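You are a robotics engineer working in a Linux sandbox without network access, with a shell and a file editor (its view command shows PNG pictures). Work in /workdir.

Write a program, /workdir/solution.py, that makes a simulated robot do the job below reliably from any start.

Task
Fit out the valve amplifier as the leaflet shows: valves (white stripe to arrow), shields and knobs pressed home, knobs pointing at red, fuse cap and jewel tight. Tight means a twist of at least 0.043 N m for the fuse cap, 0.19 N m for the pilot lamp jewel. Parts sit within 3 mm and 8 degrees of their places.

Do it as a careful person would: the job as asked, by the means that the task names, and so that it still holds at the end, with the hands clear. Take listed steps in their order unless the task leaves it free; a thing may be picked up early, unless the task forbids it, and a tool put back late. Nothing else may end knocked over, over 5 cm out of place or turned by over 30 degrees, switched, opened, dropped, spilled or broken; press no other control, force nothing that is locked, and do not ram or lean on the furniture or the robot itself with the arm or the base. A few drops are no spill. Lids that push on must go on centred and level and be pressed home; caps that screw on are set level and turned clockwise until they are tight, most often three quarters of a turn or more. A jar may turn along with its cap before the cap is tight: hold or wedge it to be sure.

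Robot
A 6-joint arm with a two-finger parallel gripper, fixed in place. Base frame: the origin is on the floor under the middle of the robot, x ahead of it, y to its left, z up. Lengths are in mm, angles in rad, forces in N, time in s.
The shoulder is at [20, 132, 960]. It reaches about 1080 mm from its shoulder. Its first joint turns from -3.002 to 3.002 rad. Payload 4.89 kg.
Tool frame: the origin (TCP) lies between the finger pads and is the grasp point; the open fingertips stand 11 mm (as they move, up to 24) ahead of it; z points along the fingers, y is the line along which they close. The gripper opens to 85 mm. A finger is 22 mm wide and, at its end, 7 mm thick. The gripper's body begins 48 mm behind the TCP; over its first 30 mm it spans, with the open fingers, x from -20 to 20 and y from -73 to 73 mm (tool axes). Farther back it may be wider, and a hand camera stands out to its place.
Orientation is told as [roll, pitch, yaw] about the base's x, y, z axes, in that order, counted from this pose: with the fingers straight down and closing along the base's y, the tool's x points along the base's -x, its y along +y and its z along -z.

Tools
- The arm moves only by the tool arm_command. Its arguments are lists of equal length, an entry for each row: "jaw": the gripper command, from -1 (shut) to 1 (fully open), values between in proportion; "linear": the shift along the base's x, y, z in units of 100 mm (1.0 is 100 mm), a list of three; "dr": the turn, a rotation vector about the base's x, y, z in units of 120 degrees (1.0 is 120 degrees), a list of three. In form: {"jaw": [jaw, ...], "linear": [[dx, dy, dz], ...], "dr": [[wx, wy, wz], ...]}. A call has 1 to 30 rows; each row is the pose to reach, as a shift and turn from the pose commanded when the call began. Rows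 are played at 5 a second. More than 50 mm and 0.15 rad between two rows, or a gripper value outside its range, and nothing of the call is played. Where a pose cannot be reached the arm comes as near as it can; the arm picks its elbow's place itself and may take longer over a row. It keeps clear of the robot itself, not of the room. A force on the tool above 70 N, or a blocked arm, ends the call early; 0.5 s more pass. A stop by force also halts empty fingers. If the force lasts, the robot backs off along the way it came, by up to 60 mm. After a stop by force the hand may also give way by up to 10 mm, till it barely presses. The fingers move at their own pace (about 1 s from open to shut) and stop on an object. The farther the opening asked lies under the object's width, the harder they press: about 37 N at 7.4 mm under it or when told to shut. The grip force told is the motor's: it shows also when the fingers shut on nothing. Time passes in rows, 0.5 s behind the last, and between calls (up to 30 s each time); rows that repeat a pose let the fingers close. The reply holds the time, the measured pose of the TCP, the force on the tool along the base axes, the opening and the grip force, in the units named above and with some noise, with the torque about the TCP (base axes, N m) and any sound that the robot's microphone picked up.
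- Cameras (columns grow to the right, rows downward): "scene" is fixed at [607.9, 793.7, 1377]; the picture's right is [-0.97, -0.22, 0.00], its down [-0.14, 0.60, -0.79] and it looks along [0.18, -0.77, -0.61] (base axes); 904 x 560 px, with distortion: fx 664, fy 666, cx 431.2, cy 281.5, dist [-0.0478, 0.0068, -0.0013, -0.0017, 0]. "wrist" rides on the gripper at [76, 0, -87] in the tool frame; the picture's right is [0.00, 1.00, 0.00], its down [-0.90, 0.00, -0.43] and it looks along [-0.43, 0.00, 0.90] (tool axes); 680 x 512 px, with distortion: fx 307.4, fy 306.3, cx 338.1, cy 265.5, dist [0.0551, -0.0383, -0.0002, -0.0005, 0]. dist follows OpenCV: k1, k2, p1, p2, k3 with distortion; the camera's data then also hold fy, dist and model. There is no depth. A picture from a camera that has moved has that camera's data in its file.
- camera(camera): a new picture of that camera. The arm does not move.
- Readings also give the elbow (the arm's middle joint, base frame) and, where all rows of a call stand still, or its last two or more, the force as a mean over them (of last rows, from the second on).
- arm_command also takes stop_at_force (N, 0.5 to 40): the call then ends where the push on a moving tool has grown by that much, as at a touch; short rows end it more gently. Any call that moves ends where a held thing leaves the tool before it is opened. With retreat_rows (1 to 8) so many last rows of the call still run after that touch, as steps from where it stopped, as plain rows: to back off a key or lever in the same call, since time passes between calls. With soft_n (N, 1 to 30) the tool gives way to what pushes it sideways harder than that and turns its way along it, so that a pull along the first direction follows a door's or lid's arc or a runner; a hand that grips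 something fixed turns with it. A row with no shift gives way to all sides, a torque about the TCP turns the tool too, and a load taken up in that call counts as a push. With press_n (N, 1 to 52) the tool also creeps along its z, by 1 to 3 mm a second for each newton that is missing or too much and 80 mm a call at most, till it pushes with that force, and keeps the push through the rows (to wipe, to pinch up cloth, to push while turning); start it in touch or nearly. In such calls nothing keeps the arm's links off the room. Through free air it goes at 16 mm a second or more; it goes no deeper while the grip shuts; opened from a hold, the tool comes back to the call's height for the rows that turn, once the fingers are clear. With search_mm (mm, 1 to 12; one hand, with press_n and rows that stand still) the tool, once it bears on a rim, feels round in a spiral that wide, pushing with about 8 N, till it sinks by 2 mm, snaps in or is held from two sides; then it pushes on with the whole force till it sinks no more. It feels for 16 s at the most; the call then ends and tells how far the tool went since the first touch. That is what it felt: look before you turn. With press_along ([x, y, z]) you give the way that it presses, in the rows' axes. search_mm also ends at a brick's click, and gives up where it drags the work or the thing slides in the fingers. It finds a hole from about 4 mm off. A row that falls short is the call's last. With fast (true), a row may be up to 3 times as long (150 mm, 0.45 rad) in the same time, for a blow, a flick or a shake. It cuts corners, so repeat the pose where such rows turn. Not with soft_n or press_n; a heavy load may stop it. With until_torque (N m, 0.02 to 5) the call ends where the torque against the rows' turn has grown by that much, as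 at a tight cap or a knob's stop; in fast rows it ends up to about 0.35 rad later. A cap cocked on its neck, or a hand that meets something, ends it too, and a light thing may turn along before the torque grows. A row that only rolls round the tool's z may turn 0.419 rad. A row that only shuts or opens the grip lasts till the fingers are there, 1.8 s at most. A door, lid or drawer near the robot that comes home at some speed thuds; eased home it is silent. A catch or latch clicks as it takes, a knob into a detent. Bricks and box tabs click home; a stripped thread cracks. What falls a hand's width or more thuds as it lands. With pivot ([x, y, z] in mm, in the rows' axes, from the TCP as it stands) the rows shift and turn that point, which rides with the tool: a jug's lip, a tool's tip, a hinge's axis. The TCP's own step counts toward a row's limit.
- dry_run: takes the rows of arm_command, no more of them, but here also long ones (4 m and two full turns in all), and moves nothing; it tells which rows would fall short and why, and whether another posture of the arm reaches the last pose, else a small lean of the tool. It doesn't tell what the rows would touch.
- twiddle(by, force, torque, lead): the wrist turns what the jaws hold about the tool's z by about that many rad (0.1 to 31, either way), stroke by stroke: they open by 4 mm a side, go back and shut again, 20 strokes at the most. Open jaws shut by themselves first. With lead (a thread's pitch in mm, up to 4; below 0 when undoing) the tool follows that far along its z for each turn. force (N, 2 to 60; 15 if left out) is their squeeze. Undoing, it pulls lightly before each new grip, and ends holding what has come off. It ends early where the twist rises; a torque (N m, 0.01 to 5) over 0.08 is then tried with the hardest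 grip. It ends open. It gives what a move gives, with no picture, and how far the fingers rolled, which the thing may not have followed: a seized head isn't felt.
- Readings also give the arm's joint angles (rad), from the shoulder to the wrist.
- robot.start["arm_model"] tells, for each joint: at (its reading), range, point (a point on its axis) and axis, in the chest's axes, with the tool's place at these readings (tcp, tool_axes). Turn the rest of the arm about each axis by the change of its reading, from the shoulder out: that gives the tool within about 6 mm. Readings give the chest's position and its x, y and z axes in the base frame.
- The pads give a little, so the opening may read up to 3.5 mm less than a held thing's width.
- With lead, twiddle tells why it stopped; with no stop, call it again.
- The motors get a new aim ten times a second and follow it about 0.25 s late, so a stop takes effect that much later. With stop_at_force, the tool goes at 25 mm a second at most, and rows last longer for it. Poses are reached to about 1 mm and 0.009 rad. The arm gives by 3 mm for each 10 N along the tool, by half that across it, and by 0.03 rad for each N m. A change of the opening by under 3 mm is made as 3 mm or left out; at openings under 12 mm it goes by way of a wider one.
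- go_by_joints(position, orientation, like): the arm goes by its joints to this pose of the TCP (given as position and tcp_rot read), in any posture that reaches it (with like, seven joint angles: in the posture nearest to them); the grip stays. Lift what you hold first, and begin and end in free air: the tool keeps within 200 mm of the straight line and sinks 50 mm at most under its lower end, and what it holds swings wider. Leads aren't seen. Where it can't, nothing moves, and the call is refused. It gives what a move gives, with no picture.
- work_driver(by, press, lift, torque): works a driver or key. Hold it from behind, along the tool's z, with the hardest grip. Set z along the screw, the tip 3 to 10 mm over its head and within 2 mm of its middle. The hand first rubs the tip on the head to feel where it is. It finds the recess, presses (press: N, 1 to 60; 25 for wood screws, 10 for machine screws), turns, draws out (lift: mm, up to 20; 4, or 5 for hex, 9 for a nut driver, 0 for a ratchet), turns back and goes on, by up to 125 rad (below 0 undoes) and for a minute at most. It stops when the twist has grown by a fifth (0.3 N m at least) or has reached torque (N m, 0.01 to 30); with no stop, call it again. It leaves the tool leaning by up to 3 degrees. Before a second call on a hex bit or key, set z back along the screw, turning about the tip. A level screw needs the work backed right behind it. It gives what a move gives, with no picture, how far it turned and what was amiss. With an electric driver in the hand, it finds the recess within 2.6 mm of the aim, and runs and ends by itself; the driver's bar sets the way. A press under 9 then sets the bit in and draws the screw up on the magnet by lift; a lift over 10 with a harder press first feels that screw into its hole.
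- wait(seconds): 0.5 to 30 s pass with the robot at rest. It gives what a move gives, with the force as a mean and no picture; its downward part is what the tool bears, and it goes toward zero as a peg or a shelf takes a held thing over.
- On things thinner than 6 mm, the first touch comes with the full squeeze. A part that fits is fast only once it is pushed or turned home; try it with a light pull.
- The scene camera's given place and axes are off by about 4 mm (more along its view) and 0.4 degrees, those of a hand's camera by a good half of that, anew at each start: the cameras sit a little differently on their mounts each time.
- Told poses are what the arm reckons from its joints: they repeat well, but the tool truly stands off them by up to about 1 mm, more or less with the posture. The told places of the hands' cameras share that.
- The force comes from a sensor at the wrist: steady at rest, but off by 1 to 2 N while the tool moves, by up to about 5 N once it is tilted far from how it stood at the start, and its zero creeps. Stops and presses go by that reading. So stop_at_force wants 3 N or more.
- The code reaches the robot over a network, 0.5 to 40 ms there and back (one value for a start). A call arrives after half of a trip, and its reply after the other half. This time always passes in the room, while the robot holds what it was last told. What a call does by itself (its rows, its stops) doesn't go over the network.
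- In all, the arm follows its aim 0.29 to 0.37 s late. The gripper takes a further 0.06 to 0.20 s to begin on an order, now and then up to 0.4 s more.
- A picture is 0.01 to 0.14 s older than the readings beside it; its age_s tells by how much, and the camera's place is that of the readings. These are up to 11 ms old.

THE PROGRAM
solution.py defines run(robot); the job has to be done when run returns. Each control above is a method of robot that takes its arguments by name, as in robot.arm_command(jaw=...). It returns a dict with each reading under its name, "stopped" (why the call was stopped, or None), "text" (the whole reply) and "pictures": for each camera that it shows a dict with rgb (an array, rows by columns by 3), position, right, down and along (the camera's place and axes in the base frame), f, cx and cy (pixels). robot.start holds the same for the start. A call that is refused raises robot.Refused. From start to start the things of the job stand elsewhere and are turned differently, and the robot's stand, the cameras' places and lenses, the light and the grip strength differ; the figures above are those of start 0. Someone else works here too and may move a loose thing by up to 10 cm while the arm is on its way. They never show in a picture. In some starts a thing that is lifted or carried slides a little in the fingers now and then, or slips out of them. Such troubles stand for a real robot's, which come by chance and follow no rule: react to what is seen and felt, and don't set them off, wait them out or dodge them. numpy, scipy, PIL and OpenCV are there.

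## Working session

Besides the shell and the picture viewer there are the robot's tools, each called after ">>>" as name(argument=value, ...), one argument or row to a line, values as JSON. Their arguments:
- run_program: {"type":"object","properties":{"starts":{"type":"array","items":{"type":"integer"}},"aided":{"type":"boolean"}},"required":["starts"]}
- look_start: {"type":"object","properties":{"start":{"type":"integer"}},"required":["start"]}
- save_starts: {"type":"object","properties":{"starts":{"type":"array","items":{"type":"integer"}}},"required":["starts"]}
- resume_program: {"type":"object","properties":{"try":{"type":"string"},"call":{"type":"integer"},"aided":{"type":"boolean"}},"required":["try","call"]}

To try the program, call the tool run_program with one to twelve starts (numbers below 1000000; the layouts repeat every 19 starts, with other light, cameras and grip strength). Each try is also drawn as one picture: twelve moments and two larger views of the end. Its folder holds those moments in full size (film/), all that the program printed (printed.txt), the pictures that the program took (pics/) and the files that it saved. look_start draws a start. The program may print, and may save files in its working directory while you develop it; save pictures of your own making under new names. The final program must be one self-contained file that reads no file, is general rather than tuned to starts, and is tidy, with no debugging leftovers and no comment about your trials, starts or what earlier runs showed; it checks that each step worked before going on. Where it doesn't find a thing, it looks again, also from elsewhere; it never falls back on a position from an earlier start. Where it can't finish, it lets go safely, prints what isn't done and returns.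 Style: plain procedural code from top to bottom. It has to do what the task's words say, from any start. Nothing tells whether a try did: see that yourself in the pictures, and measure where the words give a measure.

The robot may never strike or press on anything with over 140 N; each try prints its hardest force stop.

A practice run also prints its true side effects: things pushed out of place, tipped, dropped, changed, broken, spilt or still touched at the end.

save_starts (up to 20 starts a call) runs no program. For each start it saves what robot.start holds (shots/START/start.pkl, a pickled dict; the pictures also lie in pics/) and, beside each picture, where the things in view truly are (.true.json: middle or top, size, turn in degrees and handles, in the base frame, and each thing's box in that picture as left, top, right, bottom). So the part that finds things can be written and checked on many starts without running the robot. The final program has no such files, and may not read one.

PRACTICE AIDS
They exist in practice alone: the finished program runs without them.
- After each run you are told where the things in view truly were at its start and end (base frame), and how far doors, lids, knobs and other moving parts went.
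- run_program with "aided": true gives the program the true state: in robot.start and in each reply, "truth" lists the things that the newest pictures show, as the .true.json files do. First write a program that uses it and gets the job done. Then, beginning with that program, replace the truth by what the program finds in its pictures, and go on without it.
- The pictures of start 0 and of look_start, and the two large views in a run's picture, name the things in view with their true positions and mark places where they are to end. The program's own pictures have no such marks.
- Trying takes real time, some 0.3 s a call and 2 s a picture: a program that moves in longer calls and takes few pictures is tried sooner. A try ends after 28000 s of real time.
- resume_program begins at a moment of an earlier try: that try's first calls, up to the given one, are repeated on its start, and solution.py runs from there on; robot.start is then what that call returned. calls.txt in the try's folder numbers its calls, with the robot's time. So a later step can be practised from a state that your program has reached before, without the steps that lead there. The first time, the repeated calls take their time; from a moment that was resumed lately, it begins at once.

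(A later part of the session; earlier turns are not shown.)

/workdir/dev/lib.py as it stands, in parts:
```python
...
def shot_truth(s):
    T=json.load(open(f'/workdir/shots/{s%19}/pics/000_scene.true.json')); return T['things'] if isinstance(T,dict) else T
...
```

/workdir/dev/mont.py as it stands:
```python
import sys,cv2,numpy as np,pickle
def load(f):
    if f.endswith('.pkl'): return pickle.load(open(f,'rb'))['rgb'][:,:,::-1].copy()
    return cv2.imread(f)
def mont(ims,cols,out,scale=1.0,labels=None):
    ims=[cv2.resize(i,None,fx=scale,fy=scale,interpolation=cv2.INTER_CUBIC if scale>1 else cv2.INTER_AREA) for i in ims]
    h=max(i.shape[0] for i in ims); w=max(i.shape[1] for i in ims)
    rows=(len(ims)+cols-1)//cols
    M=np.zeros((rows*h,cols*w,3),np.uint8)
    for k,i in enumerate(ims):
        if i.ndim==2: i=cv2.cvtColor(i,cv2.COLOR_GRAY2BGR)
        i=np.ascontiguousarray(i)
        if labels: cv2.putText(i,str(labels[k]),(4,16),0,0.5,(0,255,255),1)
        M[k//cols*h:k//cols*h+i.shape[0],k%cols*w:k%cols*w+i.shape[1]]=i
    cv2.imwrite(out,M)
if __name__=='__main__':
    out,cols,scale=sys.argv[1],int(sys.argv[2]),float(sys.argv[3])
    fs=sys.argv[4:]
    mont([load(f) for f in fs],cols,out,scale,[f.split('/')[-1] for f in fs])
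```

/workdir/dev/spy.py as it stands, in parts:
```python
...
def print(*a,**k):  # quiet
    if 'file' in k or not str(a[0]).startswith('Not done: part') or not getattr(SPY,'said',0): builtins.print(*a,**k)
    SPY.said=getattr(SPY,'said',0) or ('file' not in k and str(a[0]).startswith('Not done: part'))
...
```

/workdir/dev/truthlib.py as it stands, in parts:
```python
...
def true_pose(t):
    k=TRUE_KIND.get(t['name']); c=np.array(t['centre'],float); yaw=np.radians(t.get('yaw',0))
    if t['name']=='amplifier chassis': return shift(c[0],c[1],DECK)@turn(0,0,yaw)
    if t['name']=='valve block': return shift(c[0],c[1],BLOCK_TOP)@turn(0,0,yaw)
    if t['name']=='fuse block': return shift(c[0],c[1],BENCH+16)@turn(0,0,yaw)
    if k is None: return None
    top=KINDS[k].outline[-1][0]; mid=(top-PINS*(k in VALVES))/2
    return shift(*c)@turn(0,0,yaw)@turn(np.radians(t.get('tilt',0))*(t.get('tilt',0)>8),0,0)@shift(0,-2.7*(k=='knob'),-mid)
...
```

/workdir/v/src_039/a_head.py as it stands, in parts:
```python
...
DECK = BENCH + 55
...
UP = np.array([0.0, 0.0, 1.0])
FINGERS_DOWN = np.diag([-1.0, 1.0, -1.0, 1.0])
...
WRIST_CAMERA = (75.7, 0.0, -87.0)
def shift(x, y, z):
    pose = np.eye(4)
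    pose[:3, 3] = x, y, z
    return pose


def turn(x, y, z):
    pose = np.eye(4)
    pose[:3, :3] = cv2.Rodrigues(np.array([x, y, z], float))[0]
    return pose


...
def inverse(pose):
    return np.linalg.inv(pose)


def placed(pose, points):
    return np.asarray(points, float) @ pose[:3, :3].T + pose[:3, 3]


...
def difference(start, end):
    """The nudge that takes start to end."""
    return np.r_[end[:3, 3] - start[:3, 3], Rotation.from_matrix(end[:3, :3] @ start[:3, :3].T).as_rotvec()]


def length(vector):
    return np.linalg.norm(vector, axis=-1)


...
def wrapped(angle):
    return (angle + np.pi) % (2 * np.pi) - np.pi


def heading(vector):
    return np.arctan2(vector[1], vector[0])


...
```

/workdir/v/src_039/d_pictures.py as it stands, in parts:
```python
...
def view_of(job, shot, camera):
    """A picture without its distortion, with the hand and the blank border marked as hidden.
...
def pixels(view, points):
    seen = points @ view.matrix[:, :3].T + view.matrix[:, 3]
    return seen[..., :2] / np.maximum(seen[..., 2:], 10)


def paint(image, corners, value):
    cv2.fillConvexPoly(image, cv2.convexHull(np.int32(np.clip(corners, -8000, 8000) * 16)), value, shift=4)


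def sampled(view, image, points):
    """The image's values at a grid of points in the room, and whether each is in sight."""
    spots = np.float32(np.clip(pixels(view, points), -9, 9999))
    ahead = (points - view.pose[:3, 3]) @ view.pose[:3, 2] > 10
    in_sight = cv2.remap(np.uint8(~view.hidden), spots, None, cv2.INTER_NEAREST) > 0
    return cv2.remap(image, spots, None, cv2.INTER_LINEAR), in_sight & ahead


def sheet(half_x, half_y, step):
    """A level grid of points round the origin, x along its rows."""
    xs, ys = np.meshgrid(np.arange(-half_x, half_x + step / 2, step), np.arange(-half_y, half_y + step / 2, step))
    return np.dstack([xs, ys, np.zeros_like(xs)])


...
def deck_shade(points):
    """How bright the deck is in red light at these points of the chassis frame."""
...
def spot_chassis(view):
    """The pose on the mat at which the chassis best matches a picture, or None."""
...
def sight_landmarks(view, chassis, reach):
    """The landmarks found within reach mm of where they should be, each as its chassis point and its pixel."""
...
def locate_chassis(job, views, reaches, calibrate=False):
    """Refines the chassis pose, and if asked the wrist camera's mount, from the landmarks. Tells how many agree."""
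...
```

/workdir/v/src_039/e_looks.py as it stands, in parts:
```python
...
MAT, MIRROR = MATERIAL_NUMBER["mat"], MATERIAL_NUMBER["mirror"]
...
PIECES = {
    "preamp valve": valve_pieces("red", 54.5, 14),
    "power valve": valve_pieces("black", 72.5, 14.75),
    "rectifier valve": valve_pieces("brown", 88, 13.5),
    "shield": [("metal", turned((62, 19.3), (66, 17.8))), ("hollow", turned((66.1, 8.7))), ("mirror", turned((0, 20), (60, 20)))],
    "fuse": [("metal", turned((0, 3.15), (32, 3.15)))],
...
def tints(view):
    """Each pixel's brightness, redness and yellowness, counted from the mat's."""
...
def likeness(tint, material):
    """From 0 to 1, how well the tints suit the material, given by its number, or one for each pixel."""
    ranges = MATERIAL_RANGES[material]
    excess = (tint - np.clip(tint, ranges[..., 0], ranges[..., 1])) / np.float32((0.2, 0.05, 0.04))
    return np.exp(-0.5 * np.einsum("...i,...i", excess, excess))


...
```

>>> run_program(
  starts=[139,140,141,142,143,144,145,146,147,151],
)

```text
start 139: the program ran to its end; ended at 1166 s after 522 calls; force stops 0; side effects: none; picture: runs/039_start139/film.png
truly, at the start (base frame, mm): amplifier chassis middle [927.0, 247.0, 801.0], turned -88.0 degrees; mains fuse middle [624.0, 211.0, 760.0], turned -88.0 degrees; preamp valve middle [712.0, 380.0, 781.0], turned -65.0 degrees; preamp valve middle [712.0, 200.0, 781.0], turned -125.0 degrees; valve shield middle [661.0, 84.0, 773.0], turned 115.0 degrees; valve shield middle [735.0, 99.0, 773.0], turned -177.0 degrees; power valve middle [783.0, 304.0, 755.0], turned -151.0 degrees; power valve middle [712.0, 260.0, 790.0], turned -50.0 degrees; rectifier valve middle [712.0, 320.0, 797.0], turned -115.0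 degrees; fuse cap middle [618.0, 21.0, 748.0], turned -16.0 degrees; pilot lamp jewel middle [684.0, 139.0, 748.0], turned -113.0 degrees; pointer knob middle [783.0, 542.0, 748.0], turned 44.0 degrees; pointer knob middle [652.0, 468.0, 748.0], turned 21.0 degrees; pointer knob middle [639.0, 392.0, 748.0], turned -36.0 degrees
truly, at the end (base frame, mm): amplifier chassis middle [926.0, 247.0, 801.0], turned -88.0 degrees; preamp valve middle [922.0, 392.0, 821.0], turned -88.0 degrees; valve shield middle [924.0, 322.0, 829.0], turned 159.0 degrees; valve shield middle [922.0, 392.0, 829.0], turned -156.0 degrees; power valve middle [929.0, 187.0, 830.0], turned -89.0 degrees; power valve middle [927.0, 252.0, 830.0], turned -87.0 degrees; rectifier valve middle [931.0, 112.0, 837.0], turned -88.0 degrees; fuse cap middle [870.0, 111.0, 816.0], turned -14.0 degrees; pilot lamp jewel middle [868.0, 181.0, 807.0], turned -167.0 degrees; pointer knob middle [869.0, 256.0, 807.0], turned -87.0 degrees; pointer knob middle [867.0, 321.0, 807.0], turned -88.0 degrees; pointer knob middle [865.0, 386.0, 807.0], turned -87.0 degrees; fuse block middle [624.0, 211.0, 748.0], turned -88.0 degrees; valve block middle [712.0, 320.0, 750.0], turned -90.0 degrees

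start 140: the program ran to its end; ended at 1492 s after 666 calls; force stops 0; side effects: none; picture: runs/039_start140/film.png
truly, at the start (base frame, mm): amplifier chassis middle [918.0, 264.0, 801.0], turned 95.0 degrees; mains fuse middle [696.0, 181.0, 760.0], turned -83.0 degrees; preamp valve middle [762.0, 330.0, 781.0], turned -65.0 degrees; preamp valve middle [762.0, 150.0, 781.0], turned -125.0 degrees; valve shield middle [759.0, 50.0, 773.0], turned 117.0 degrees; valve shield middle [915.0, -33.0, 773.0], turned 89.0 degrees; power valve middle [669.0, 475.0, 755.0], turned 5.0 degrees; power valve middle [762.0, 210.0, 790.0], turned -50.0 degrees; rectifier valve middle [762.0, 270.0, 797.0], turned -115.0 degrees; fuse cap middle [710.0, 119.0, 748.0], turned -86.0 degrees; pilot lamp jewel middle [706.0, -37.0, 748.0], turned 55.0 degrees; pointer knob middle [767.0, 465.0, 748.0], turned 132.0 degrees; pointer knob middle [674.0, 376.0, 748.0], turned -147.0 degrees; pointer knob middle [678.0, 323.0, 748.0], turned -2.0 degrees
truly, at the end (base frame, mm): amplifier chassis middle [880.0, 258.0, 801.0], turned 94.0 degrees; preamp valve middle [886.0, 183.0, 821.0], turned 94.0 degrees; valve shield middle [885.0, 183.0, 829.0], turned 46.0 degrees; valve shield middle [890.0, 114.0, 829.0], turned 86.0 degrees; power valve middle [877.0, 318.0, 830.0], turned 94.0 degrees; power valve middle [881.0, 253.0, 830.0], turned 95.0 degrees; rectifier valve middle [872.0, 393.0, 837.0], turned 95.0 degrees; fuse cap middle [932.0, 397.0, 816.0], turned -88.0 degrees; pilot lamp jewel middle [936.0, 327.0, 806.0], turned 89.0 degrees; pointer knob middle [938.0, 252.0, 807.0], turned 96.0 degrees; pointer knob middle [942.0,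 187.0, 807.0], turned 93.0 degrees; pointer knob middle [947.0, 122.0, 807.0], turned 94.0 degrees; fuse block middle [696.0, 181.0, 748.0], turned -83.0 degrees; valve block middle [755.0, 269.0, 750.0], turned -87.0 degrees

start 141: the program ran to its end; ended at 1132 s after 492 calls; force stops 0; side effects: none; picture: runs/039_start141/film.png
truly, at the start (base frame, mm): amplifier chassis middle [692.0, -544.0, 801.0], turned -144.0 degrees; mains fuse middle [491.0, -353.0, 760.0], turned -139.0 degrees; preamp valve middle [631.0, -305.0, 781.0], turned -110.0 degrees; preamp valve middle [441.0, -536.0, 774.0], turned -8.0 degrees; valve shield middle [397.0, -465.0, 773.0], turned -129.0 degrees; valve shield middle [334.0, -582.0, 773.0], turned 68.0 degrees; power valve middle [716.0, -174.0, 755.0], turned 60.0 degrees; power valve middle [546.0, -390.0, 790.0], turned -95.0 degrees; rectifier valve middle [588.0, -348.0, 797.0], turned -160.0 degrees; fuse cap middle [435.0, -386.0, 748.0], turned 72.0 degrees; pilot lamp jewel middle [365.0, -427.0, 748.0], turned 134.0 degrees; pointer knob middle [637.0, -205.0, 748.0], turned -121.0 degrees; pointer knob middle [567.0, -233.0, 748.0], turned 66.0 degrees; pointer knob middle [518.0, -278.0, 748.0], turned -67.0 degrees; fuse block middle [491.0, -353.0, 748.0], turned -139.0 degrees; valve block middle [588.0, -348.0, 750.0], turned -135.0 degrees
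truly, at the end (base frame, mm): amplifier chassis middle [692.0, -544.0, 801.0], turned -144.0 degrees; preamp valve middle [752.0, -500.0, 821.0], turned -145.0 degrees; preamp valve middle [809.0, -459.0, 821.0], turned -145.0 degrees; valve shield middle [809.0, -458.0, 829.0], turned -104.0 degrees; valve shield middle [752.0, -500.0, 829.0], turned 174.0 degrees; power valve middle [643.0, -579.0, 830.0], turned -144.0 degrees; power valve middle [696.0, -542.0, 830.0], turned -149.0 degrees; rectifier valve middle [583.0, -624.0, 837.0], turned -143.0 degrees; fuse cap middle [547.0, -575.0, 816.0], turned 110.0 degrees; pilot lamp jewel middle [604.0, -534.0, 807.0], turned 157.0 degrees; pointer knob middle [771.0, -415.0, 807.0], turned -142.0 degrees; pointer knob middle [666.0, -492.0, 807.0], turned -144.0 degrees; pointer knob middle [718.0, -453.0, 807.0], turned -144.0 degrees; valve block middle [588.0, -348.0, 750.0], turned -135.0 degrees; fuse block middle [491.0, -353.0, 748.0], turned -139.0 degrees; white patch lead middle [817.0, -109.0, 743.0]

start 142: the program ran to its end; ended at 1276 s after 555 calls; force stops 0; side effects: none; picture: runs/039_start142/film.png
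truly, at the start (base frame, mm): amplifier chassis middle [897.0, 35.0, 801.0], turned 81.0 degrees; mains fuse middle [620.0, 49.0, 760.0], turned -93.0 degrees; preamp valve middle [717.0, 195.0, 781.0], turned -70.0 degrees; preamp valve middle [702.0, 16.0, 781.0], turned -130.0 degrees; valve shield middle [661.0, -116.0, 773.0], turned -114.0 degrees; valve shield middle [680.0, -188.0, 773.0], turned -52.0 degrees; power valve middle [778.0, 304.0, 755.0], turned -30.0 degrees; power valve middle [707.0, 75.0, 790.0], turned -55.0 degrees; rectifier valve middle [712.0, 135.0, 797.0], turned -120.0 degrees; fuse cap middle [610.0, -34.0, 748.0], turned 85.0 degrees; pilot lamp jewel middle [725.0, -130.0, 748.0], turned -78.0 degrees; pointer knob middle [735.0, 381.0, 748.0], turned -93.0 degrees; pointer knob middle [621.0, 196.0, 748.0], turned 107.0 degrees; pointer knob middle [638.0, 128.0, 748.0], turned -101.0 degrees; fuse block middle [620.0, 49.0, 748.0], turned -93.0 degrees; valve block middle [712.0, 135.0, 750.0], turned -95.0 degrees
truly, at the end (base frame, mm): amplifier chassis middle [897.0, 35.0, 801.0], turned 81.0 degrees; valve shield middle [886.0, -39.0, 829.0], turned 180.0 degrees; valve shield middle [875.0, -108.0, 829.0], turned -47.0 degrees; power valve middle [907.0, 94.0, 830.0], turned 81.0 degrees; power valve middle [897.0, 30.0, 830.0], turned 81.0 degrees; rectifier valve middle [917.0, 169.0, 838.0], turned 82.0 degrees; fuse cap middle [977.0, 159.0, 816.0], turned 92.0 degrees; pilot lamp jewel middle [967.0, 90.0, 806.0], turned -66.0 degrees; pointer knob middle [953.0, 16.0, 807.0], turned 81.0 degrees; pointer knob middle [933.0, -112.0, 807.0], turned 83.0 degrees; pointer knob middle [943.0, -48.0, 807.0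], turned 80.0 degrees; fuse block middle [620.0, 49.0, 748.0], turned -93.0 degrees; valve block middle [712.0, 135.0, 750.0], turned -95.0 degrees

start 143: the program ran to its end; ended at 124 s after 61 calls; force stops 0; side effects: none; picture: runs/039_start143/film.png
truly, at the start (base frame, mm): amplifier chassis middle [985.0, 148.0, 801.0], turned 90.0 degrees; mains fuse middle [697.0, 188.0, 760.0], turned -97.0 degrees; preamp valve middle [889.0, 373.0, 774.0], turned -157.0 degrees; preamp valve middle [762.0, 150.0, 781.0], turned -125.0 degrees; valve shield middle [766.0, 70.0, 773.0], turned -96.0 degrees; valve shield middle [832.0, -32.0, 773.0], turned -128.0 degrees; power valve middle [752.0, 459.0, 755.0], turned 54.0 degrees; power valve middle [762.0, 210.0, 790.0], turned -50.0 degrees; rectifier valve middle [847.0, 269.0, 758.0], turned 59.0 degrees; fuse cap middle [834.0, 29.0, 748.0], turned -52.0 degrees; pilot lamp jewel middle [754.0, 12.0, 748.0], turned -108.0 degrees; pointer knob middle [784.0, 534.0, 748.0], turned -170.0 degrees; pointer knob middle [689.0, 330.0, 748.0], turned -158.0 degrees; pointer knob middle [688.0, 266.0, 748.0], turned -32.0 degrees; fuse block middle [697.0, 188.0, 748.0], turned -97.0 degrees; valve block middle [762.0, 270.0, 750.0], turned -90.0 degrees
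truly, at the end (base frame, mm): amplifier chassis middle [985.0, 148.0, 801.0], turned 90.0 degrees; mains fuse middle [697.0, 188.0, 760.0], turned -97.0 degrees; preamp valve middle [889.0, 373.0, 774.0], turned -157.0 degrees; preamp valve middle [762.0, 150.0, 781.0], turned -125.0 degrees; valve shield middle [766.0, 70.0, 773.0], turned -96.0 degrees; valve shield middle [832.0, -32.0, 773.0], turned -128.0 degrees; power valve middle [752.0, 459.0, 755.0], turned 54.0 degrees; power valve middle [762.0, 210.0, 790.0], turned -50.0 degrees; rectifier valve middle [847.0, 269.0, 758.0], turned 59.0 degrees; fuse cap middle [834.0, 29.0, 748.0], turned -52.0 degrees; pilot lamp jewel middle [754.0, 12.0, 748.0], turned -108.0 degrees; pointer knob middle [784.0, 534.0, 748.0], turned -170.0 degrees; pointer knob middle [689.0, 330.0, 748.0], turned -158.0 degrees; pointer knob middle [688.0, 266.0, 748.0], turned -32.0 degrees; white patch plug middle [874.0, 576.0, 747.0], turned -90.0 degrees; valve block middle [762.0, 270.0, 750.0], turned -90.0 degrees
The chassis can't be found.
Not done: part 1 of 13, a preamp valve.
Not done: part 2 of 13, a preamp valve.
Not done: part 3 of 13, a shield.
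Not done: part 4 of 13, a shield.
Not done: part 5 of 13, a power valve.
Not done: part 6 of 13, a power valve.
Not done: part 7 of 13, a rectifier valve.
Not done: part 8 of 13, a fuse.
Not done: part 9 of 13, a fuse cap.
Not done: part 10 of 13, a jewel.
Not done: part 11 of 13, a knob.
Not done: part 12 of 13, a knob.
Not done: part 13 of 13, a knob.

start 144: the program ran to its end; ended at 1568 s after 676 calls; force stops 0; side effects: none; picture: runs/039_start144/film.png
truly, at the start (base frame, mm): amplifier chassis middle [931.0, 341.0, 801.0], turned 87.0 degrees; mains fuse middle [642.0, 195.0, 760.0], turned -97.0 degrees; preamp valve middle [771.0, 236.0, 774.0], turned -6.0 degrees; preamp valve middle [739.0, 71.0, 755.0], turned 178.0 degrees; valve shield middle [818.0, 108.0, 773.0], turned 62.0 degrees; valve shield middle [805.0, 8.0, 773.0], turned -162.0 degrees; power valve middle [620.0, 386.0, 755.0], turned 88.0 degrees; power valve middle [712.0, 210.0, 790.0], turned -50.0 degrees; rectifier valve middle [712.0, 270.0, 797.0], turned -115.0 degrees; fuse cap middle [720.0, -14.0, 748.0], turned -128.0 degrees; pilot lamp jewel middle [671.0, -8.0, 748.0], turned -83.0 degrees; pointer knob middle [783.0, 376.0, 748.0], turned 104.0 degrees; pointer knob middle [645.0, 443.0, 748.0], turned 56.0 degrees; pointer knob middle [627.0, 307.0, 748.0], turned -32.0 degrees
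truly, at the end (base frame, mm): amplifier chassis middle [910.0, 339.0, 801.0], turned 86.0 degrees; preamp valve middle [902.0, 194.0, 821.0], turned 86.0 degrees; preamp valve middle [906.0, 264.0, 821.0], turned 87.0 degrees; valve shield middle [906.0, 264.0, 829.0], turned 105.0 degrees; valve shield middle [901.0, 194.0, 829.0], turned -145.0 degrees; power valve middle [910.0, 334.0, 830.0], turned 87.0 degrees; power valve middle [915.0, 398.0, 830.0], turned 87.0 degrees; rectifier valve middle [919.0, 473.0, 837.0], turned 87.0 degrees; fuse cap middle [979.0, 470.0, 816.0], turned -112.0 degrees; pilot lamp jewel middle [974.0, 400.0, 806.0], turned -67.0 degrees; pointer knob middle [963.0, 260.0, 807.0], turned 86.0 degrees; pointer knob middle [967.0, 325.0, 807.0], turned 89.0 degrees; pointer knob middle [959.0, 195.0, 807.0], turned 88.0 degrees; valve block middle [692.0, 272.0, 750.0], turned -95.0 degrees; fuse block middle [641.0, 195.0, 748.0], turned -96.0 degrees; white patch lead middle [705.0, 600.0, 743.0]

start 145: the program ran to its end; ended at 1174 s after 515 calls; force stops 0; side effects: none; picture: runs/039_start145/film.png
truly, at the start (base frame, mm): amplifier chassis middle [794.0, 271.0, 801.0], turned 87.0 degrees; mains fuse middle [522.0, 211.0, 760.0], turned -90.0 degrees; preamp valve middle [615.0, 406.0, 781.0], turned -67.0 degrees; preamp valve middle [663.0, 203.0, 765.0], turned -99.0 degrees; valve shield middle [658.0, 19.0, 773.0], turned -91.0 degrees; valve shield middle [547.0, -9.0, 773.0], turned -167.0 degrees; power valve middle [619.0, 554.0, 755.0], turned 171.0 degrees; power valve middle [611.0, 286.0, 790.0], turned -52.0 degrees; rectifier valve middle [671.0, 343.0, 782.0], turned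 -26.0 degrees; fuse cap middle [528.0, 152.0, 748.0], turned -58.0 degrees; pilot lamp jewel middle [583.0, 119.0, 748.0], turned 158.0 degrees; pointer knob middle [560.0, 539.0, 748.0], turned -44.0 degrees; pointer knob middle [531.0, 390.0, 748.0], turned -118.0 degrees; pointer knob middle [547.0, 297.0, 748.0], turned -32.0 degrees; fuse block middle [522.0, 211.0, 748.0], turned -90.0 degrees
truly, at the end (base frame, mm): amplifier chassis middle [794.0, 271.0, 801.0], turned 87.0 degrees; preamp valve middle [787.0, 126.0, 821.0], turned 87.0 degrees; preamp valve middle [791.0, 196.0, 821.0], turned 88.0 degrees; valve shield middle [787.0, 126.0, 829.0], turned -83.0 degrees; valve shield middle [790.0, 196.0, 829.0], turned -70.0 degrees; power valve middle [797.0, 331.0, 830.0], turned 87.0 degrees; power valve middle [794.0, 266.0, 830.0], turned 87.0 degrees; rectifier valve middle [801.0, 406.0, 837.0], turned 87.0 degrees; fuse cap middle [860.0, 403.0, 816.0], turned -118.0 degrees; pilot lamp jewel middle [857.0, 333.0, 806.0], turned 155.0 degrees; pointer knob middle [847.0, 193.0, 807.0], turned 87.0 degrees; pointer knob middle [844.0, 128.0, 807.0], turned 87.0 degrees; pointer knob middle [850.0, 258.0, 807.0], turned 87.0 degrees; fuse block middle [522.0, 211.0, 748.0], turned -90.0 degrees; valve block middle [613.0, 346.0, 750.0], turned -92.0 degrees

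start 146: the program ran to its end; ended at 1148 s after 502 calls; force stops 0; side effects: none; picture: runs/039_start146/film.png
truly, at the start (base frame, mm): amplifier chassis middle [923.0, 206.0, 801.0], turned -95.0 degrees; mains fuse middle [693.0, 239.0, 760.0], turned -93.0 degrees; preamp valve middle [762.0, 380.0, 781.0], turned -65.0 degrees; preamp valve middle [762.0, 200.0, 781.0], turned -125.0 degrees; valve shield middle [736.0, 99.0, 773.0], turned -10.0 degrees; valve shield middle [839.0, -124.0, 773.0], turned 92.0 degrees; power valve middle [863.0, 502.0, 755.0], turned 162.0 degrees; power valve middle [762.0, 260.0, 790.0], turned -50.0 degrees; rectifier valve middle [762.0, 320.0, 797.0], turned -115.0 degrees; fuse cap middle [705.0, 148.0, 748.0], turned -100.0 degrees; pilot lamp jewel middle [772.0, -4.0, 748.0], turned -49.0 degrees; pointer knob middle [766.0, 546.0, 748.0], turned -3.0 degrees; pointer knob middle [690.0, 444.0, 748.0], turned 26.0 degrees; pointer knob middle [671.0, 339.0, 748.0], turned -30.0 degrees; fuse block middle [693.0, 239.0, 748.0], turned -93.0 degrees
truly, at the end (base frame, mm): amplifier chassis middle [923.0, 206.0, 801.0], turned -95.0 degrees; valve shield middle [930.0, 280.0, 829.0], turned 45.0 degrees; valve shield middle [936.0, 350.0, 829.0], turned 138.0 degrees; power valve middle [918.0, 146.0, 830.0], turned -94.0 degrees; power valve middle [924.0, 211.0, 830.0], turned -93.0 degrees; rectifier valve middle [910.0, 71.0, 838.0], turned -94.0 degrees; fuse cap middle [851.0, 77.0, 816.0], turned -125.0 degrees; pilot lamp jewel middle [857.0, 146.0, 807.0], turned -51.0 degrees; pointer knob middle [873.0, 285.0, 807.0], turned -95.0 degrees; pointer knob middle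 [867.0, 221.0, 807.0], turned -96.0 degrees; pointer knob middle [879.0, 350.0, 807.0], turned -95.0 degrees; fuse block middle [693.0, 239.0, 748.0], turned -93.0 degrees; valve block middle [760.0, 320.0, 750.0], turned -89.0 degrees

start 147: the program ran to its end; ended at 1235 s after 566 calls; force stops 0; side effects: none; picture: runs/039_start147/film.png
truly, at the start (base frame, mm): amplifier chassis middle [878.0, 291.0, 801.0], turned 94.0 degrees; mains fuse middle [570.0, 263.0, 760.0], turned -92.0 degrees; preamp valve middle [688.0, 379.0, 781.0], turned -76.0 degrees; preamp valve middle [654.0, 202.0, 781.0], turned -136.0 degrees; valve shield middle [738.0, 46.0, 773.0], turned -54.0 degrees; valve shield middle [658.0, 12.0, 773.0], turned -84.0 degrees; power valve middle [764.0, 546.0, 755.0], turned -127.0 degrees; power valve middle [665.0, 261.0, 790.0], turned -61.0 degrees; rectifier valve middle [677.0, 320.0, 797.0], turned -126.0 degrees; fuse cap middle [575.0, 179.0, 748.0], turned -68.0 degrees; pilot lamp jewel middle [572.0, 105.0, 748.0], turned -68.0 degrees; pointer knob middle [650.0, 553.0, 748.0], turned -109.0 degrees; pointer knob middle [574.0, 464.0, 748.0], turned 151.0 degrees; pointer knob middle [582.0, 359.0, 748.0], turned 141.0 degrees
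truly, at the end (base frame, mm): amplifier chassis middle [865.0, 288.0, 801.0], turned 93.0 degrees; preamp valve middle [870.0, 213.0, 821.0], turned 94.0 degrees; valve shield middle [870.0, 213.0, 829.0], turned 39.0 degrees; valve shield middle [874.0, 143.0, 829.0], turned -69.0 degrees; power valve middle [862.0, 348.0, 830.0], turned 94.0 degrees; power valve middle [866.0, 283.0, 830.0], turned 94.0 degrees; rectifier valve middle [858.0, 423.0, 838.0], turned 93.0 degrees; fuse cap middle [917.0, 426.0, 816.0], turned -63.0 degrees; pilot lamp jewel middle [921.0, 356.0, 807.0], turned -52.0 degrees; pointer knob middle [923.0, 281.0, 807.0], turned 93.0 degrees; pointer knob middle [927.0, 217.0, 807.0], turned 93.0 degrees; pointer knob middle [931.0, 152.0, 807.0], turned 94.0 degrees; fuse block middle [570.0, 263.0, 748.0], turned -92.0 degrees; valve block middle [677.0, 320.0, 750.0], turned -101.0 degrees

start 151: the program ran to its end; ended at 1062 s after 474 calls; force stops 0; side effects: none; picture: runs/039_start151/film.png
truly, at the start (base frame, mm): amplifier chassis middle [888.0, 7.0, 801.0], turned -90.0 degrees; mains fuse middle [622.0, 62.0, 760.0], turned -83.0 degrees; preamp valve middle [706.0, 183.0, 781.0], turned -65.0 degrees; preamp valve middle [706.0, 3.0, 781.0], turned -125.0 degrees; valve shield middle [705.0, -79.0, 773.0], turned -85.0 degrees; valve shield middle [779.0, -219.0, 773.0], turned 18.0 degrees; power valve middle [841.0, 357.0, 755.0], turned -19.0 degrees; power valve middle [706.0, 63.0, 790.0], turned -50.0 degrees; rectifier valve middle [706.0, 123.0, 797.0], turned -115.0 degrees; fuse cap middle [615.0, -59.0, 748.0], turned -76.0 degrees; pilot lamp jewel middle [662.0, -147.0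, 748.0], turned 163.0 degrees; pointer knob middle [764.0, 298.0, 748.0], turned 28.0 degrees; pointer knob middle [623.0, 246.0, 748.0], turned -118.0 degrees; pointer knob middle [634.0, 148.0, 748.0], turned -15.0 degrees; fuse block middle [622.0, 62.0, 748.0], turned -83.0 degrees; valve block middle [706.0, 123.0, 750.0], turned -90.0 degrees
truly, at the end (base frame, mm): amplifier chassis middle [888.0, 7.0, 801.0], turned -90.0 degrees; valve shield middle [888.0, 152.0, 829.0], turned -51.0 degrees; valve shield middle [888.0, 82.0, 829.0], turned -1.0 degrees; power valve middle [888.0, -53.0, 830.0], turned -89.0 degrees; power valve middle [888.0, 12.0, 830.0], turned -90.0 degrees; rectifier valve middle [888.0, -128.0, 837.0], turned -89.0 degrees; fuse cap middle [828.0, -128.0, 816.0], turned -66.0 degrees; pilot lamp jewel middle [828.0, -58.0, 807.0], turned -174.0 degrees; pointer knob middle [830.0, 17.0, 807.0], turned -90.0 degrees; pointer knob middle [831.0, 147.0, 807.0], turned -89.0 degrees; pointer knob middle [831.0, 82.0, 807.0], turned -91.0 degrees; fuse block middle [622.0, 62.0, 748.0], turned -83.0 degrees; valve block middle [706.0, 123.0, 750.0], turned -90.0 degrees
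```

```bash
cd /workdir && ls runs/039_start143/pics | tr '\n' ' '; echo; cat runs/039_start143/pics/$(ls runs/039_start143/pics | grep wrist.json | sed -n 2p); echo; cat dev/lib.py dev/base.py | head -60; python3 - <<'EOF'
import cv2,glob,numpy as np
fs=sorted(glob.glob('/workdir/runs/039_start143/pics/*.png'))
ims=[cv2.resize(cv2.imread(f),(400,300)) for f in fs[:12]]
cv2.imwrite('/tmp/m.png',np.vstack([np.hstack(ims[i:i+4]) for i in (0,4,8)]))
EOF
```

```text
000_scene.json 000_scene.png 000_wrist.json 000_wrist.png 001_scene.json 001_scene.png 004_wrist.json 004_wrist.png 006_wrist.json 006_wrist.png 009_wrist.json 009_wrist.png 011_wrist.json 011_wrist.png 014_wrist.json 014_wrist.png 016_wrist.json 016_wrist.png 019_wrist.json 019_wrist.png 020_scene.json 020_scene.png 024_wrist.json 024_wrist.png 026_wrist.json 026_wrist.png 029_wrist.json 029_wrist.png 031_wrist.json 031_wrist.png 034_wrist.json 034_wrist.png 036_wrist.json 036_wrist.png 039_wrist.json 039_wrist.png 040_scene.json 040_scene.png 043_wrist.json 043_wrist.png 045_wrist.json 045_wrist.png 048_wrist.json 048_wrist.png 050_wrist.json 050_wrist.png 053_wrist.json 053_wrist.png 055_wrist.json 055_wrist.png 059_wrist.json 059_wrist.png 060_scene.json 060_scene.png 064_wrist.json 064_wrist.png 066_wrist.json 066_wrist.png 069_wrist.json 069_wrist.png 071_wrist.json 071_wrist.png 073_wrist.json 073_wrist.png 076_wrist.json 076_wrist.png 
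{"position": [597.9, 488.0, 1086.6], "right": [0.1075, 0.9942, 0.0015], "down": [0.8971, -0.0977, 0.4307], "along": [0.4285, -0.0449, -0.9025], "f": 307.4, "cx": 338.1, "cy": 265.5, "fy": 306.3, "dist": [0.0551, -0.0383, -0.0002, -0.0005, 0], "model": "radial", "age_s": 0.116}
import glob,json,pickle,sys,time
sys.path.insert(0,'/workdir/dev')
from mont import mont
for _f in sorted(glob.glob('/workdir/src/[a-y]_*.py'))+['/workdir/dev/truthlib.py']: exec(compile(open(_f).read(),_f,'exec'))
np.set_printoptions(suppress=True,precision=2,linewidth=200)
def shot_truth(s):
    T=json.load(open(f'/workdir/shots/{s%19}/pics/000_scene.true.json')); return T['things'] if isinstance(T,dict) else T
def L(f): return pickle.load(open(f,'rb'))
def LP(f):
    p=L(f)
    if p['rgb'].ndim<3: p['rgb']=cv2.imdecode(p['rgb'],1)
    return p
def VW(job,f):
    p=LP(f); T=p['tool']
    job.reply=dict(position=T[:3,3],tcp_rot=Rotation.from_matrix((T@FINGERS_DOWN)[:3,:3]).as_euler('xyz'),opening=p['opening'])
    v=view_of(job,p,'scene' if 'scene' in f else 'wrist'); v.truth=p['truth']; v.tool=T; v.held=p['held']; v.file=f
    return v
RUNS={int(d.split('start')[1]):d for d in sorted(glob.glob('/workdir/runs/009_*')+glob.glob('/workdir/runs/010_*'))}
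def overlay(v,kind,P,size=300,gamma=0.75,lines=True):
    pcs=in_painting_order(v,kind,P); a=np.vstack([p for _,p in pcs]); c=(a.min(0)+a.max(0))/2; k=size/(np.ptp(a,axis=0).max()*1.25+6)
    M=np.array([[k,0,size/2-k*c[0]],[0,k,size/2-k*c[1]]])
    im=np.uint8(255*(np.clip(cv2.warpAffine(v.rgb[...,::-1].copy(),M,(size,size),flags=cv2.INTER_CUBIC),0,255)/255)**gamma)
    for m,p in pcs if lines else []: cv2.polylines(im,[cv2.convexHull(np.int32(((p-c)*k+size/2)*16))],True,(0,255,255),1,cv2.LINE_AA,4)
    return im
DBG=[]
def JOB(s):
    job=Record(fitted=[],dropped=None,misses=[],wall=NO_WALL,upset=set(VALVES),scenery=np.zeros(BENCH_SHEET.shape[:2],bool)); job.chassis,job.mount=L(RUNS[s]+'/cal.pkl'); job.bench=bench_frame(job)
    th=[Record(kind=k,pose=P,floor=f) for k,P,f in L(RUNS[s]+'/found.pkl')]; job.blocks=th[:2]; job.loose=th[2:]
    job.off=job.chassis[:3,3]-true_pose(shot_truth(s)[0])[:3,3]
    return job
import os
def JV(f):
    """job and view as they were when picture f was taken"""
    p=L(f); job=Record(mount=p['mount'],fitted=p['fitted'],bench=p['bench'],pull=0,wall=p.get('wall',NO_WALL),sweeps=0,upset=set(VALVES),clear_deck=None,dropped=None,misses=[],scenery=np.zeros(BENCH_SHEET.shape[:2],bool),clutter=np.zeros((0,3)),chassis=p['known'][0][1])
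    th=[Record(kind=k,pose=P) for k,P in p['known'][1:len(p['known'])-len(p['fitted'])]]
    job.blocks=[t for t in th if t.kind not in KINDS]; job.loose=[t for t in th if t.kind in KINDS]
    for t in th: t.floor=BENCH if t.kind not in KINDS or not stands(t.pose) else float(floor_under(job,t.pose[:3,3]))
    return job,VW(job,f)
def surveys(d):
    """(job, six views) for each survey of a run"""
    fs=sorted(glob.glob(d+'/s[0-9]*.pkl')); i=0
    while i<len(fs):
        if 'survey' in fs[i]:
            n=11 if 'scene' in fs[i-1] or 'wrist' in fs[i-1] else 9
            if i+n>=len(fs): break
            job,_=JV(fs[i+n]); job.blocks=[]; job.loose=[]; job.mat=np.zeros(BENCH_SHEET.shape[:2],bool)
            yield job,[VW(job,f) for f in fs[i:i+n]]; i+=n
        else: i+=1
import time, pickle
import numpy as np
import cv2
from scipy.spatial.transform import Rotation as Rot
DOWN = np.diag([-1.0, 1.0, -1.0])
def rz(a): return Rot.from_rotvec([0,0,a]).as_matrix()
def ry(a): return Rot.from_rotvec([0,a,0]).as_matrix()
def rx(a): return Rot.from_rotvec([a,0,0]).as_matrix()
def pose_of(r):
    return np.array(r['position'],float), Rot.from_euler('xyz', r['tcp_rot']).as_matrix() @ DOWN
S={}
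def init(robot):
```

View /tmp/m.png

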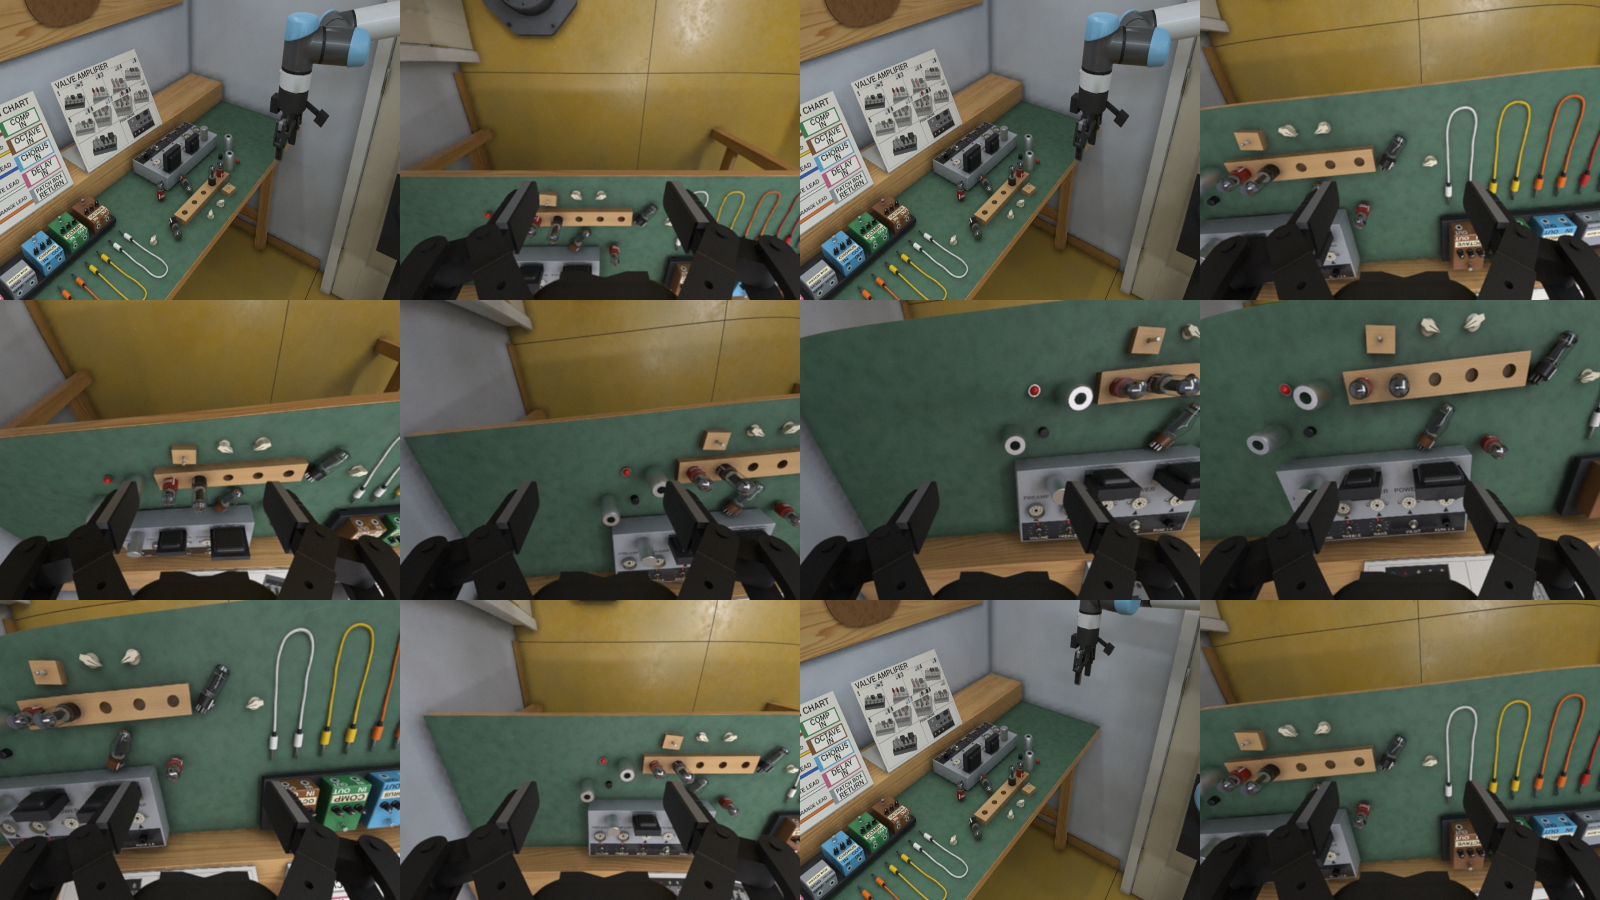

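```bash
cd /workdir && grep -n -A14 "^def bench_frame" src/f_finding.py; cat >> dev/lib.py <<'EOF'
def PV(job,f):
    """view from a picture in a run's pics folder"""
    p=json.load(open(f[:-4]+'.json')); p['rgb']=cv2.imread(f)[...,::-1]
    if 'wrist' in f:
        C=np.eye(4); C[:3]=np.transpose([p['right'],p['down'],p['along'],p['position']])
        M=np.eye(4); a=np.arcsin(0.4314); M[:3]=np.transpose([(0,1,0),(-np.cos(a),0,-np.sin(a)),(-np.sin(a),0,np.cos(a)),WRIST_CAMERA])
        T=C@inverse(M); job.reply=dict(position=T[:3,3],tcp_rot=Rotation.from_matrix((T@FINGERS_DOWN)[:3,:3]).as_euler('xyz'),opening=85)
    return view_of(job,p,'scene' if 'scene' in f else 'wrist')
def cerr(P,s):
    if P is None: return None
    d=difference(true_pose(shot_truth(s)[0]),P); return np.r_[d[:2],np.degrees(d[5])].round(1)
EOF
cat > dev/t74.py <<'EOF'
from lib import *
d='/workdir/runs/039_start143/pics/'
job=Record(mount=np.zeros(6))
fs=sorted(glob.glob(d+'*.png'))
for f in ['001_scene','019_wrist','020_scene','039_wrist','040_scene','059_wrist','060_scene']:
    print(f,cerr(spot_chassis(PV(job,d+f+'.png')),143))
P=spot_chassis(PV(job,d+'001_scene.png'))
V=[PV(job,f) for f in fs[3:9]]
T=true_pose(shot_truth(143)[0])
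for name,C,r in (('guess',P,28),('true',T,28),('true',T,8)):
    print(name,r,[[(m[:2],np.round(length(px-pixels(v,placed(T,m))),1)) for m,px in sight_landmarks(v,C,r)] for v in V])
job.chassis=P
for r in (28,8): print(locate_chassis(job,V,(r,)),cerr(job.chassis,143))
EOF
cd dev; OMP_NUM_THREADS=1 python3 t74.py | sed 's/np.float64//g'
```

```text
7:def bench_frame(job):
8-    """On the bench under the middle of the chassis, with x across the chassis and away from the robot."""
9-    across = job.chassis[:3, 1] * np.sign(job.chassis[:3, 1] @ outward(job.chassis[:3, 3]))
10-    return shift(*job.chassis[:2, 3], BENCH) @ turn(0, 0, heading(across))
11-
12-
13-def seen_as(views, marks, points):
14-    """Whether each point falls on marked pixels in any of the views that look down on it steeply."""
15-    return np.any([np.logical_and(*sampled(view, np.uint8(mark), points)) & (unit(view.pose[:3, 3] - points)[..., 2] > 0.72)
16-                   for view, mark in zip(views, marks)], axis=0)
17-
18-
19-def find_wall(job, views):
20-    """Notes the wall, which runs along the mat's right-hand end."""
21-    grid = placed(job.bench, sheet(450, 1000, 5))
001_scene [-80.  47. 174.]
019_wrist None
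020_scene [-80.  47. 174.]
039_wrist None
040_scene [-80.  47. 174.]
059_wrist None
060_scene [-85.  47. 177.]
guess 28 [[], [], [], [], [], []]
true 28 [[], [], [], [((-145, 0), (3.8)), ((60, 0), (4.3)), ((60, -29), (4.3)), ((135, -29), (5.1))], [((-5, 0), (2.9)), ((60, 0), (2.7)), ((60, -29), (2.9)), ((135, -29), (3.0))], []]
true 8 [[], [], [], [((-145, 0), (3.8)), ((60, 0), (4.3)), ((60, -29), (4.3)), ((135, -29), (5.1))], [((-5, 0), (2.9)), ((60, 0), (2.7)), ((60, -29), (2.9)), ((135, -29), (3.0))], []]
0 [-80.  47. 174.]
0 [-80.  47. 174.]
```

```bash
cd /workdir && for f in runs/0[1-3]*/log.txt; do s=${f#*start}; s=${s%/*}; echo $((s%19)) $s $(grep -m2 "^>> locate_chassis" $f | awk '{print $NF}' | tr '\n' '/'); done | sort -n -k1,1 -k2,2 -u | awk '{a[$1]=a[$1]" "$3} END{for(k=0;k<19;k++)print k,a[k]}'; ls shots | tr '\n' ' '
```

```text
0  17/70/ 19/73/ 29/77/ 30/77/
1   35/75/ 36/80/
2   39/89/ 27/80/
3   38/82/
4  32/79/ 34/75/ 40/86/
5  27/75/ 28/79/ 17/73/ 20/74/ 16/76/
6   40/83/ 44/86/
7  25/71/ 25/75/ 19/74/ 26/72/ 26/76/
8   40/80/ 38/82/
9  13/78/
10   23/61/ 14/63/
11   25/64/ 18/60/ 18/58/ 19/58/
12   24/70/ 22/75/
13  33/78/ 38/79/
14   22/68/ 23/68/ 15/72/
15  40/82/ 38/81/
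16  32/73/ 12/78/ 37/75/
17  25/71/ 26/74/
18  23/88/ 38/78/ 36/84/
0 1 10 11 12 13 14 15 16 17 18 19 2 3 4 5 6 7 8 9 
```

>>> save_starts(
  starts=[1910,1929,1948,1967,1986,2005,2024,2043,1907,1926,1945,1964,1911,1930,1949,1968,1909,1928,1905,1914],
)

```text
shots/1910: start.pkl, pics/000_scene.true.json, pics/000_wrist.true.json
shots/1929: start.pkl, pics/000_scene.true.json, pics/000_wrist.true.json
shots/1948: start.pkl, pics/000_scene.true.json, pics/000_wrist.true.json
shots/1967: start.pkl, pics/000_scene.true.json, pics/000_wrist.true.json
shots/1986: start.pkl, pics/000_scene.true.json, pics/000_wrist.true.json
shots/2005: start.pkl, pics/000_scene.true.json, pics/000_wrist.true.json
shots/2024: start.pkl, pics/000_scene.true.json, pics/000_wrist.true.json
shots/2043: start.pkl, pics/000_scene.true.json, pics/000_wrist.true.json
shots/1907: start.pkl, pics/000_scene.true.json, pics/000_wrist.true.json
shots/1926: start.pkl, pics/000_scene.true.json, pics/000_wrist.true.json
shots/1945: start.pkl, pics/000_scene.true.json, pics/000_wrist.true.json
shots/1964: start.pkl, pics/000_scene.true.json, pics/000_wrist.true.json
shots/1911: start.pkl, pics/000_scene.true.json, pics/000_wrist.true.json
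shots/1930: start.pkl, pics/000_scene.true.json, pics/000_wrist.true.json
shots/1949: start.pkl, pics/000_scene.true.json, pics/000_wrist.true.json
shots/1968: start.pkl, pics/000_scene.true.json, pics/000_wrist.true.json
shots/1909: start.pkl, pics/000_scene.true.json, pics/000_wrist.true.json
shots/1928: start.pkl, pics/000_scene.true.json, pics/000_wrist.true.json
shots/1905: start.pkl, pics/000_scene.true.json, pics/000_wrist.true.json
shots/1914: start.pkl, pics/000_scene.true.json, pics/000_wrist.true.json
```

```bash
cd /workdir && cat > dev/t75.py <<'EOF'
from lib import *
def scores(views,near,walls=True):
    step = 5.0
    grid = sheet(700, 1000, step) + (600, 0, DECK)
    total=np.zeros(grid.shape,np.float32)
    for view in views:
        image=np.dstack([cv2.GaussianBlur(view.rgb[..., 0], (0, 0), 1),likeness(tints(view), MAT),np.ones(view.hidden.shape,np.float32)])
        values,in_sight=sampled(view,image,grid); total+=values*in_sight[...,None]
    red,mat,in_sight=np.moveaxis(total/np.maximum(total[...,2:],1),-1,0)
    bare, bench = np.argwhere(cv2.blur(mat, (5, 5)) > 0.8), np.zeros(mat.shape, np.uint8)
    paint(bench, bare[:, ::-1], 1); out=[]
    sight=np.mean([v.pose[:3,3] for v in views],0)-near if near is not None else UP
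    for yaw in np.radians(np.arange(0, 360, 3)):
        local = placed(turn(0, 0, -yaw), sheet(290, 290, step))
        deck = (np.abs(local[..., :2]) < (180, 95)).all(-1)
        shade=np.zeros(deck.shape,np.float32)
        def cast(c):
            p=placed(turn(0,0,yaw),c); return ((p-p[:,2:]*sight/sight[2])[:,:2]+290)/step
        if walls: paint(shade,cast(PIECES['chassis'][0][1]),walls)
        shade=np.where(deck,deck_shade(local),shade)
        for m,c in PIECES['chassis'][3:5]: paint(shade,cast(c),0.15)
        deck=shade>0
        shade = cv2.GaussianBlur(np.where(deck,shade,.25), (0, 0), 0.7)
        pattern = deck * (shade - shade[deck].mean()) / shade[deck].std()
        alike, level, power, covered = (
            cv2.filter2D(np.float32(image), -1, np.float32(weights / deck.sum()))
            for image, weights in ((red, pattern), (red, deck), (red ** 2, deck), (bench * (in_sight - mat), deck)))
        out.append(alike / np.sqrt(np.abs(power - level ** 2) + 50) * covered ** 2)
    return np.array(out),grid
def judge(S,grid,s):
    T=true_pose(shot_truth(s)[0]); yaws=np.radians(np.arange(0,360,3))
    near=(np.abs(wrapped(yaws-heading(T[:,0])))<.3)[:,None,None]&(length(grid-T[:3,3])<50)[None]
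    k,r,c=np.unravel_index(S.argmax(),S.shape); P=shift(*grid[r,c])@turn(0,0,yaws[k])
    return S[near].max(),S[~near].max(),P
def scenes():
    F={int(f.split('start')[1].split('/')[0]):f for f in sorted(glob.glob('/workdir/runs/*/pics/000_scene.png')) if '035_' not in f}
    F.update({int(f.split('/')[3]):f for f in glob.glob('/workdir/shots/*/pics/000_scene.png')}); return F
if __name__=='__main__':
  F=scenes(); job=Record(mount=np.zeros(6))
  for lay in map(int,sys.argv[1:]):
    R=[]
    for s in [s for s in sorted(F) if s%19==lay][-11 if lay==10 else -4:]:
        v=[PV(job,F[s])]; a=judge(*scores(v,None,0),s); r=list(a[:2])
        for w in (0,.45):
            b=judge(*scores(v,a[2][:3,3],w),s); e=cerr(b[2],s); r+=[*b[:2],length(e[:2]),abs(e[2])]
        R.append(r)
    R=np.array(R)
    print(lay,len(R),'flat %.2f ratio %.2f'%(R[:,0].min(),(R[:,0]/R[:,1]).min()),*['| %.2f ratio %.2f err %.0f %.0f'%(R[:,k].min(),(R[:,k]/R[:,k+1]).min(),R[:,k+2].max(),R[:,k+3].max()) for k in (2,6)],flush=True)
EOF
cd dev; export OMP_NUM_THREADS=1; (python3 t75.py 10 7 11 14 9 5 0 1 > /tmp/a.txt &  python3 t75.py 2 3 4 6 8 12 13 15 16 17 18 > /tmp/b.txt; wait); cat /tmp/a.txt /tmp/b.txt
```

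```text
10 11 flat 0.27 ratio 0.95 | 0.47 ratio 1.54 err 13 0 | 0.37 ratio 1.40 err 14 0
7 4 flat 0.53 ratio 1.47 | 0.81 ratio 1.77 err 9 1 | 0.58 ratio 1.75 err 9 1
11 4 flat 0.18 ratio 1.45 | 0.27 ratio 2.05 err 16 3 | 0.19 ratio 2.07 err 11 0
14 4 flat 0.29 ratio 1.25 | 0.49 ratio 1.60 err 12 1 | 0.33 ratio 1.46 err 13 2
9 4 flat 0.41 ratio 1.61 | 0.70 ratio 1.87 err 17 0 | 0.48 ratio 2.03 err 19 0
5 4 flat 0.61 ratio 1.78 | 0.80 ratio 1.75 err 11 0 | 0.55 ratio 1.54 err 8 0
0 4 flat 0.64 ratio 1.64 | 0.83 ratio 1.78 err 5 0 | 0.56 ratio 1.91 err 5 0
1 4 flat 0.76 ratio 1.61 | 0.62 ratio 1.44 err 15 1 | 0.50 ratio 1.50 err 12 1
2 4 flat 0.64 ratio 1.42 | 0.51 ratio 1.20 err 12 1 | 0.38 ratio 1.32 err 10 1
3 4 flat 0.78 ratio 1.60 | 0.68 ratio 1.47 err 15 0 | 0.48 ratio 1.34 err 15 0
4 4 flat 0.79 ratio 1.70 | 0.81 ratio 1.53 err 6 0 | 0.62 ratio 1.52 err 9 0
6 4 flat 0.57 ratio 1.40 | 0.48 ratio 1.26 err 8 1 | 0.40 ratio 1.54 err 14 1
8 4 flat 0.68 ratio 1.51 | 0.59 ratio 1.47 err 9 0 | 0.45 ratio 1.31 err 13 0
12 4 flat 0.74 ratio 1.77 | 0.84 ratio 1.90 err 11 0 | 0.59 ratio 1.66 err 13 0
13 4 flat 0.78 ratio 1.62 | 0.74 ratio 1.41 err 20 1 | 0.55 ratio 1.53 err 18 1
15 4 flat 0.77 ratio 1.52 | 0.70 ratio 1.31 err 14 0 | 0.49 ratio 1.47 err 11 0
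16 4 flat 0.80 ratio 1.63 | 0.71 ratio 1.45 err 17 1 | 0.51 ratio 1.44 err 16 1
17 4 flat 0.52 ratio 1.66 | 0.66 ratio 1.88 err 11 2 | 0.44 ratio 1.52 err 6 2
18 4 flat 0.79 ratio 1.52 | 0.66 ratio 1.24 err 9 0 | 0.50 ratio 1.33 err 8 0
```

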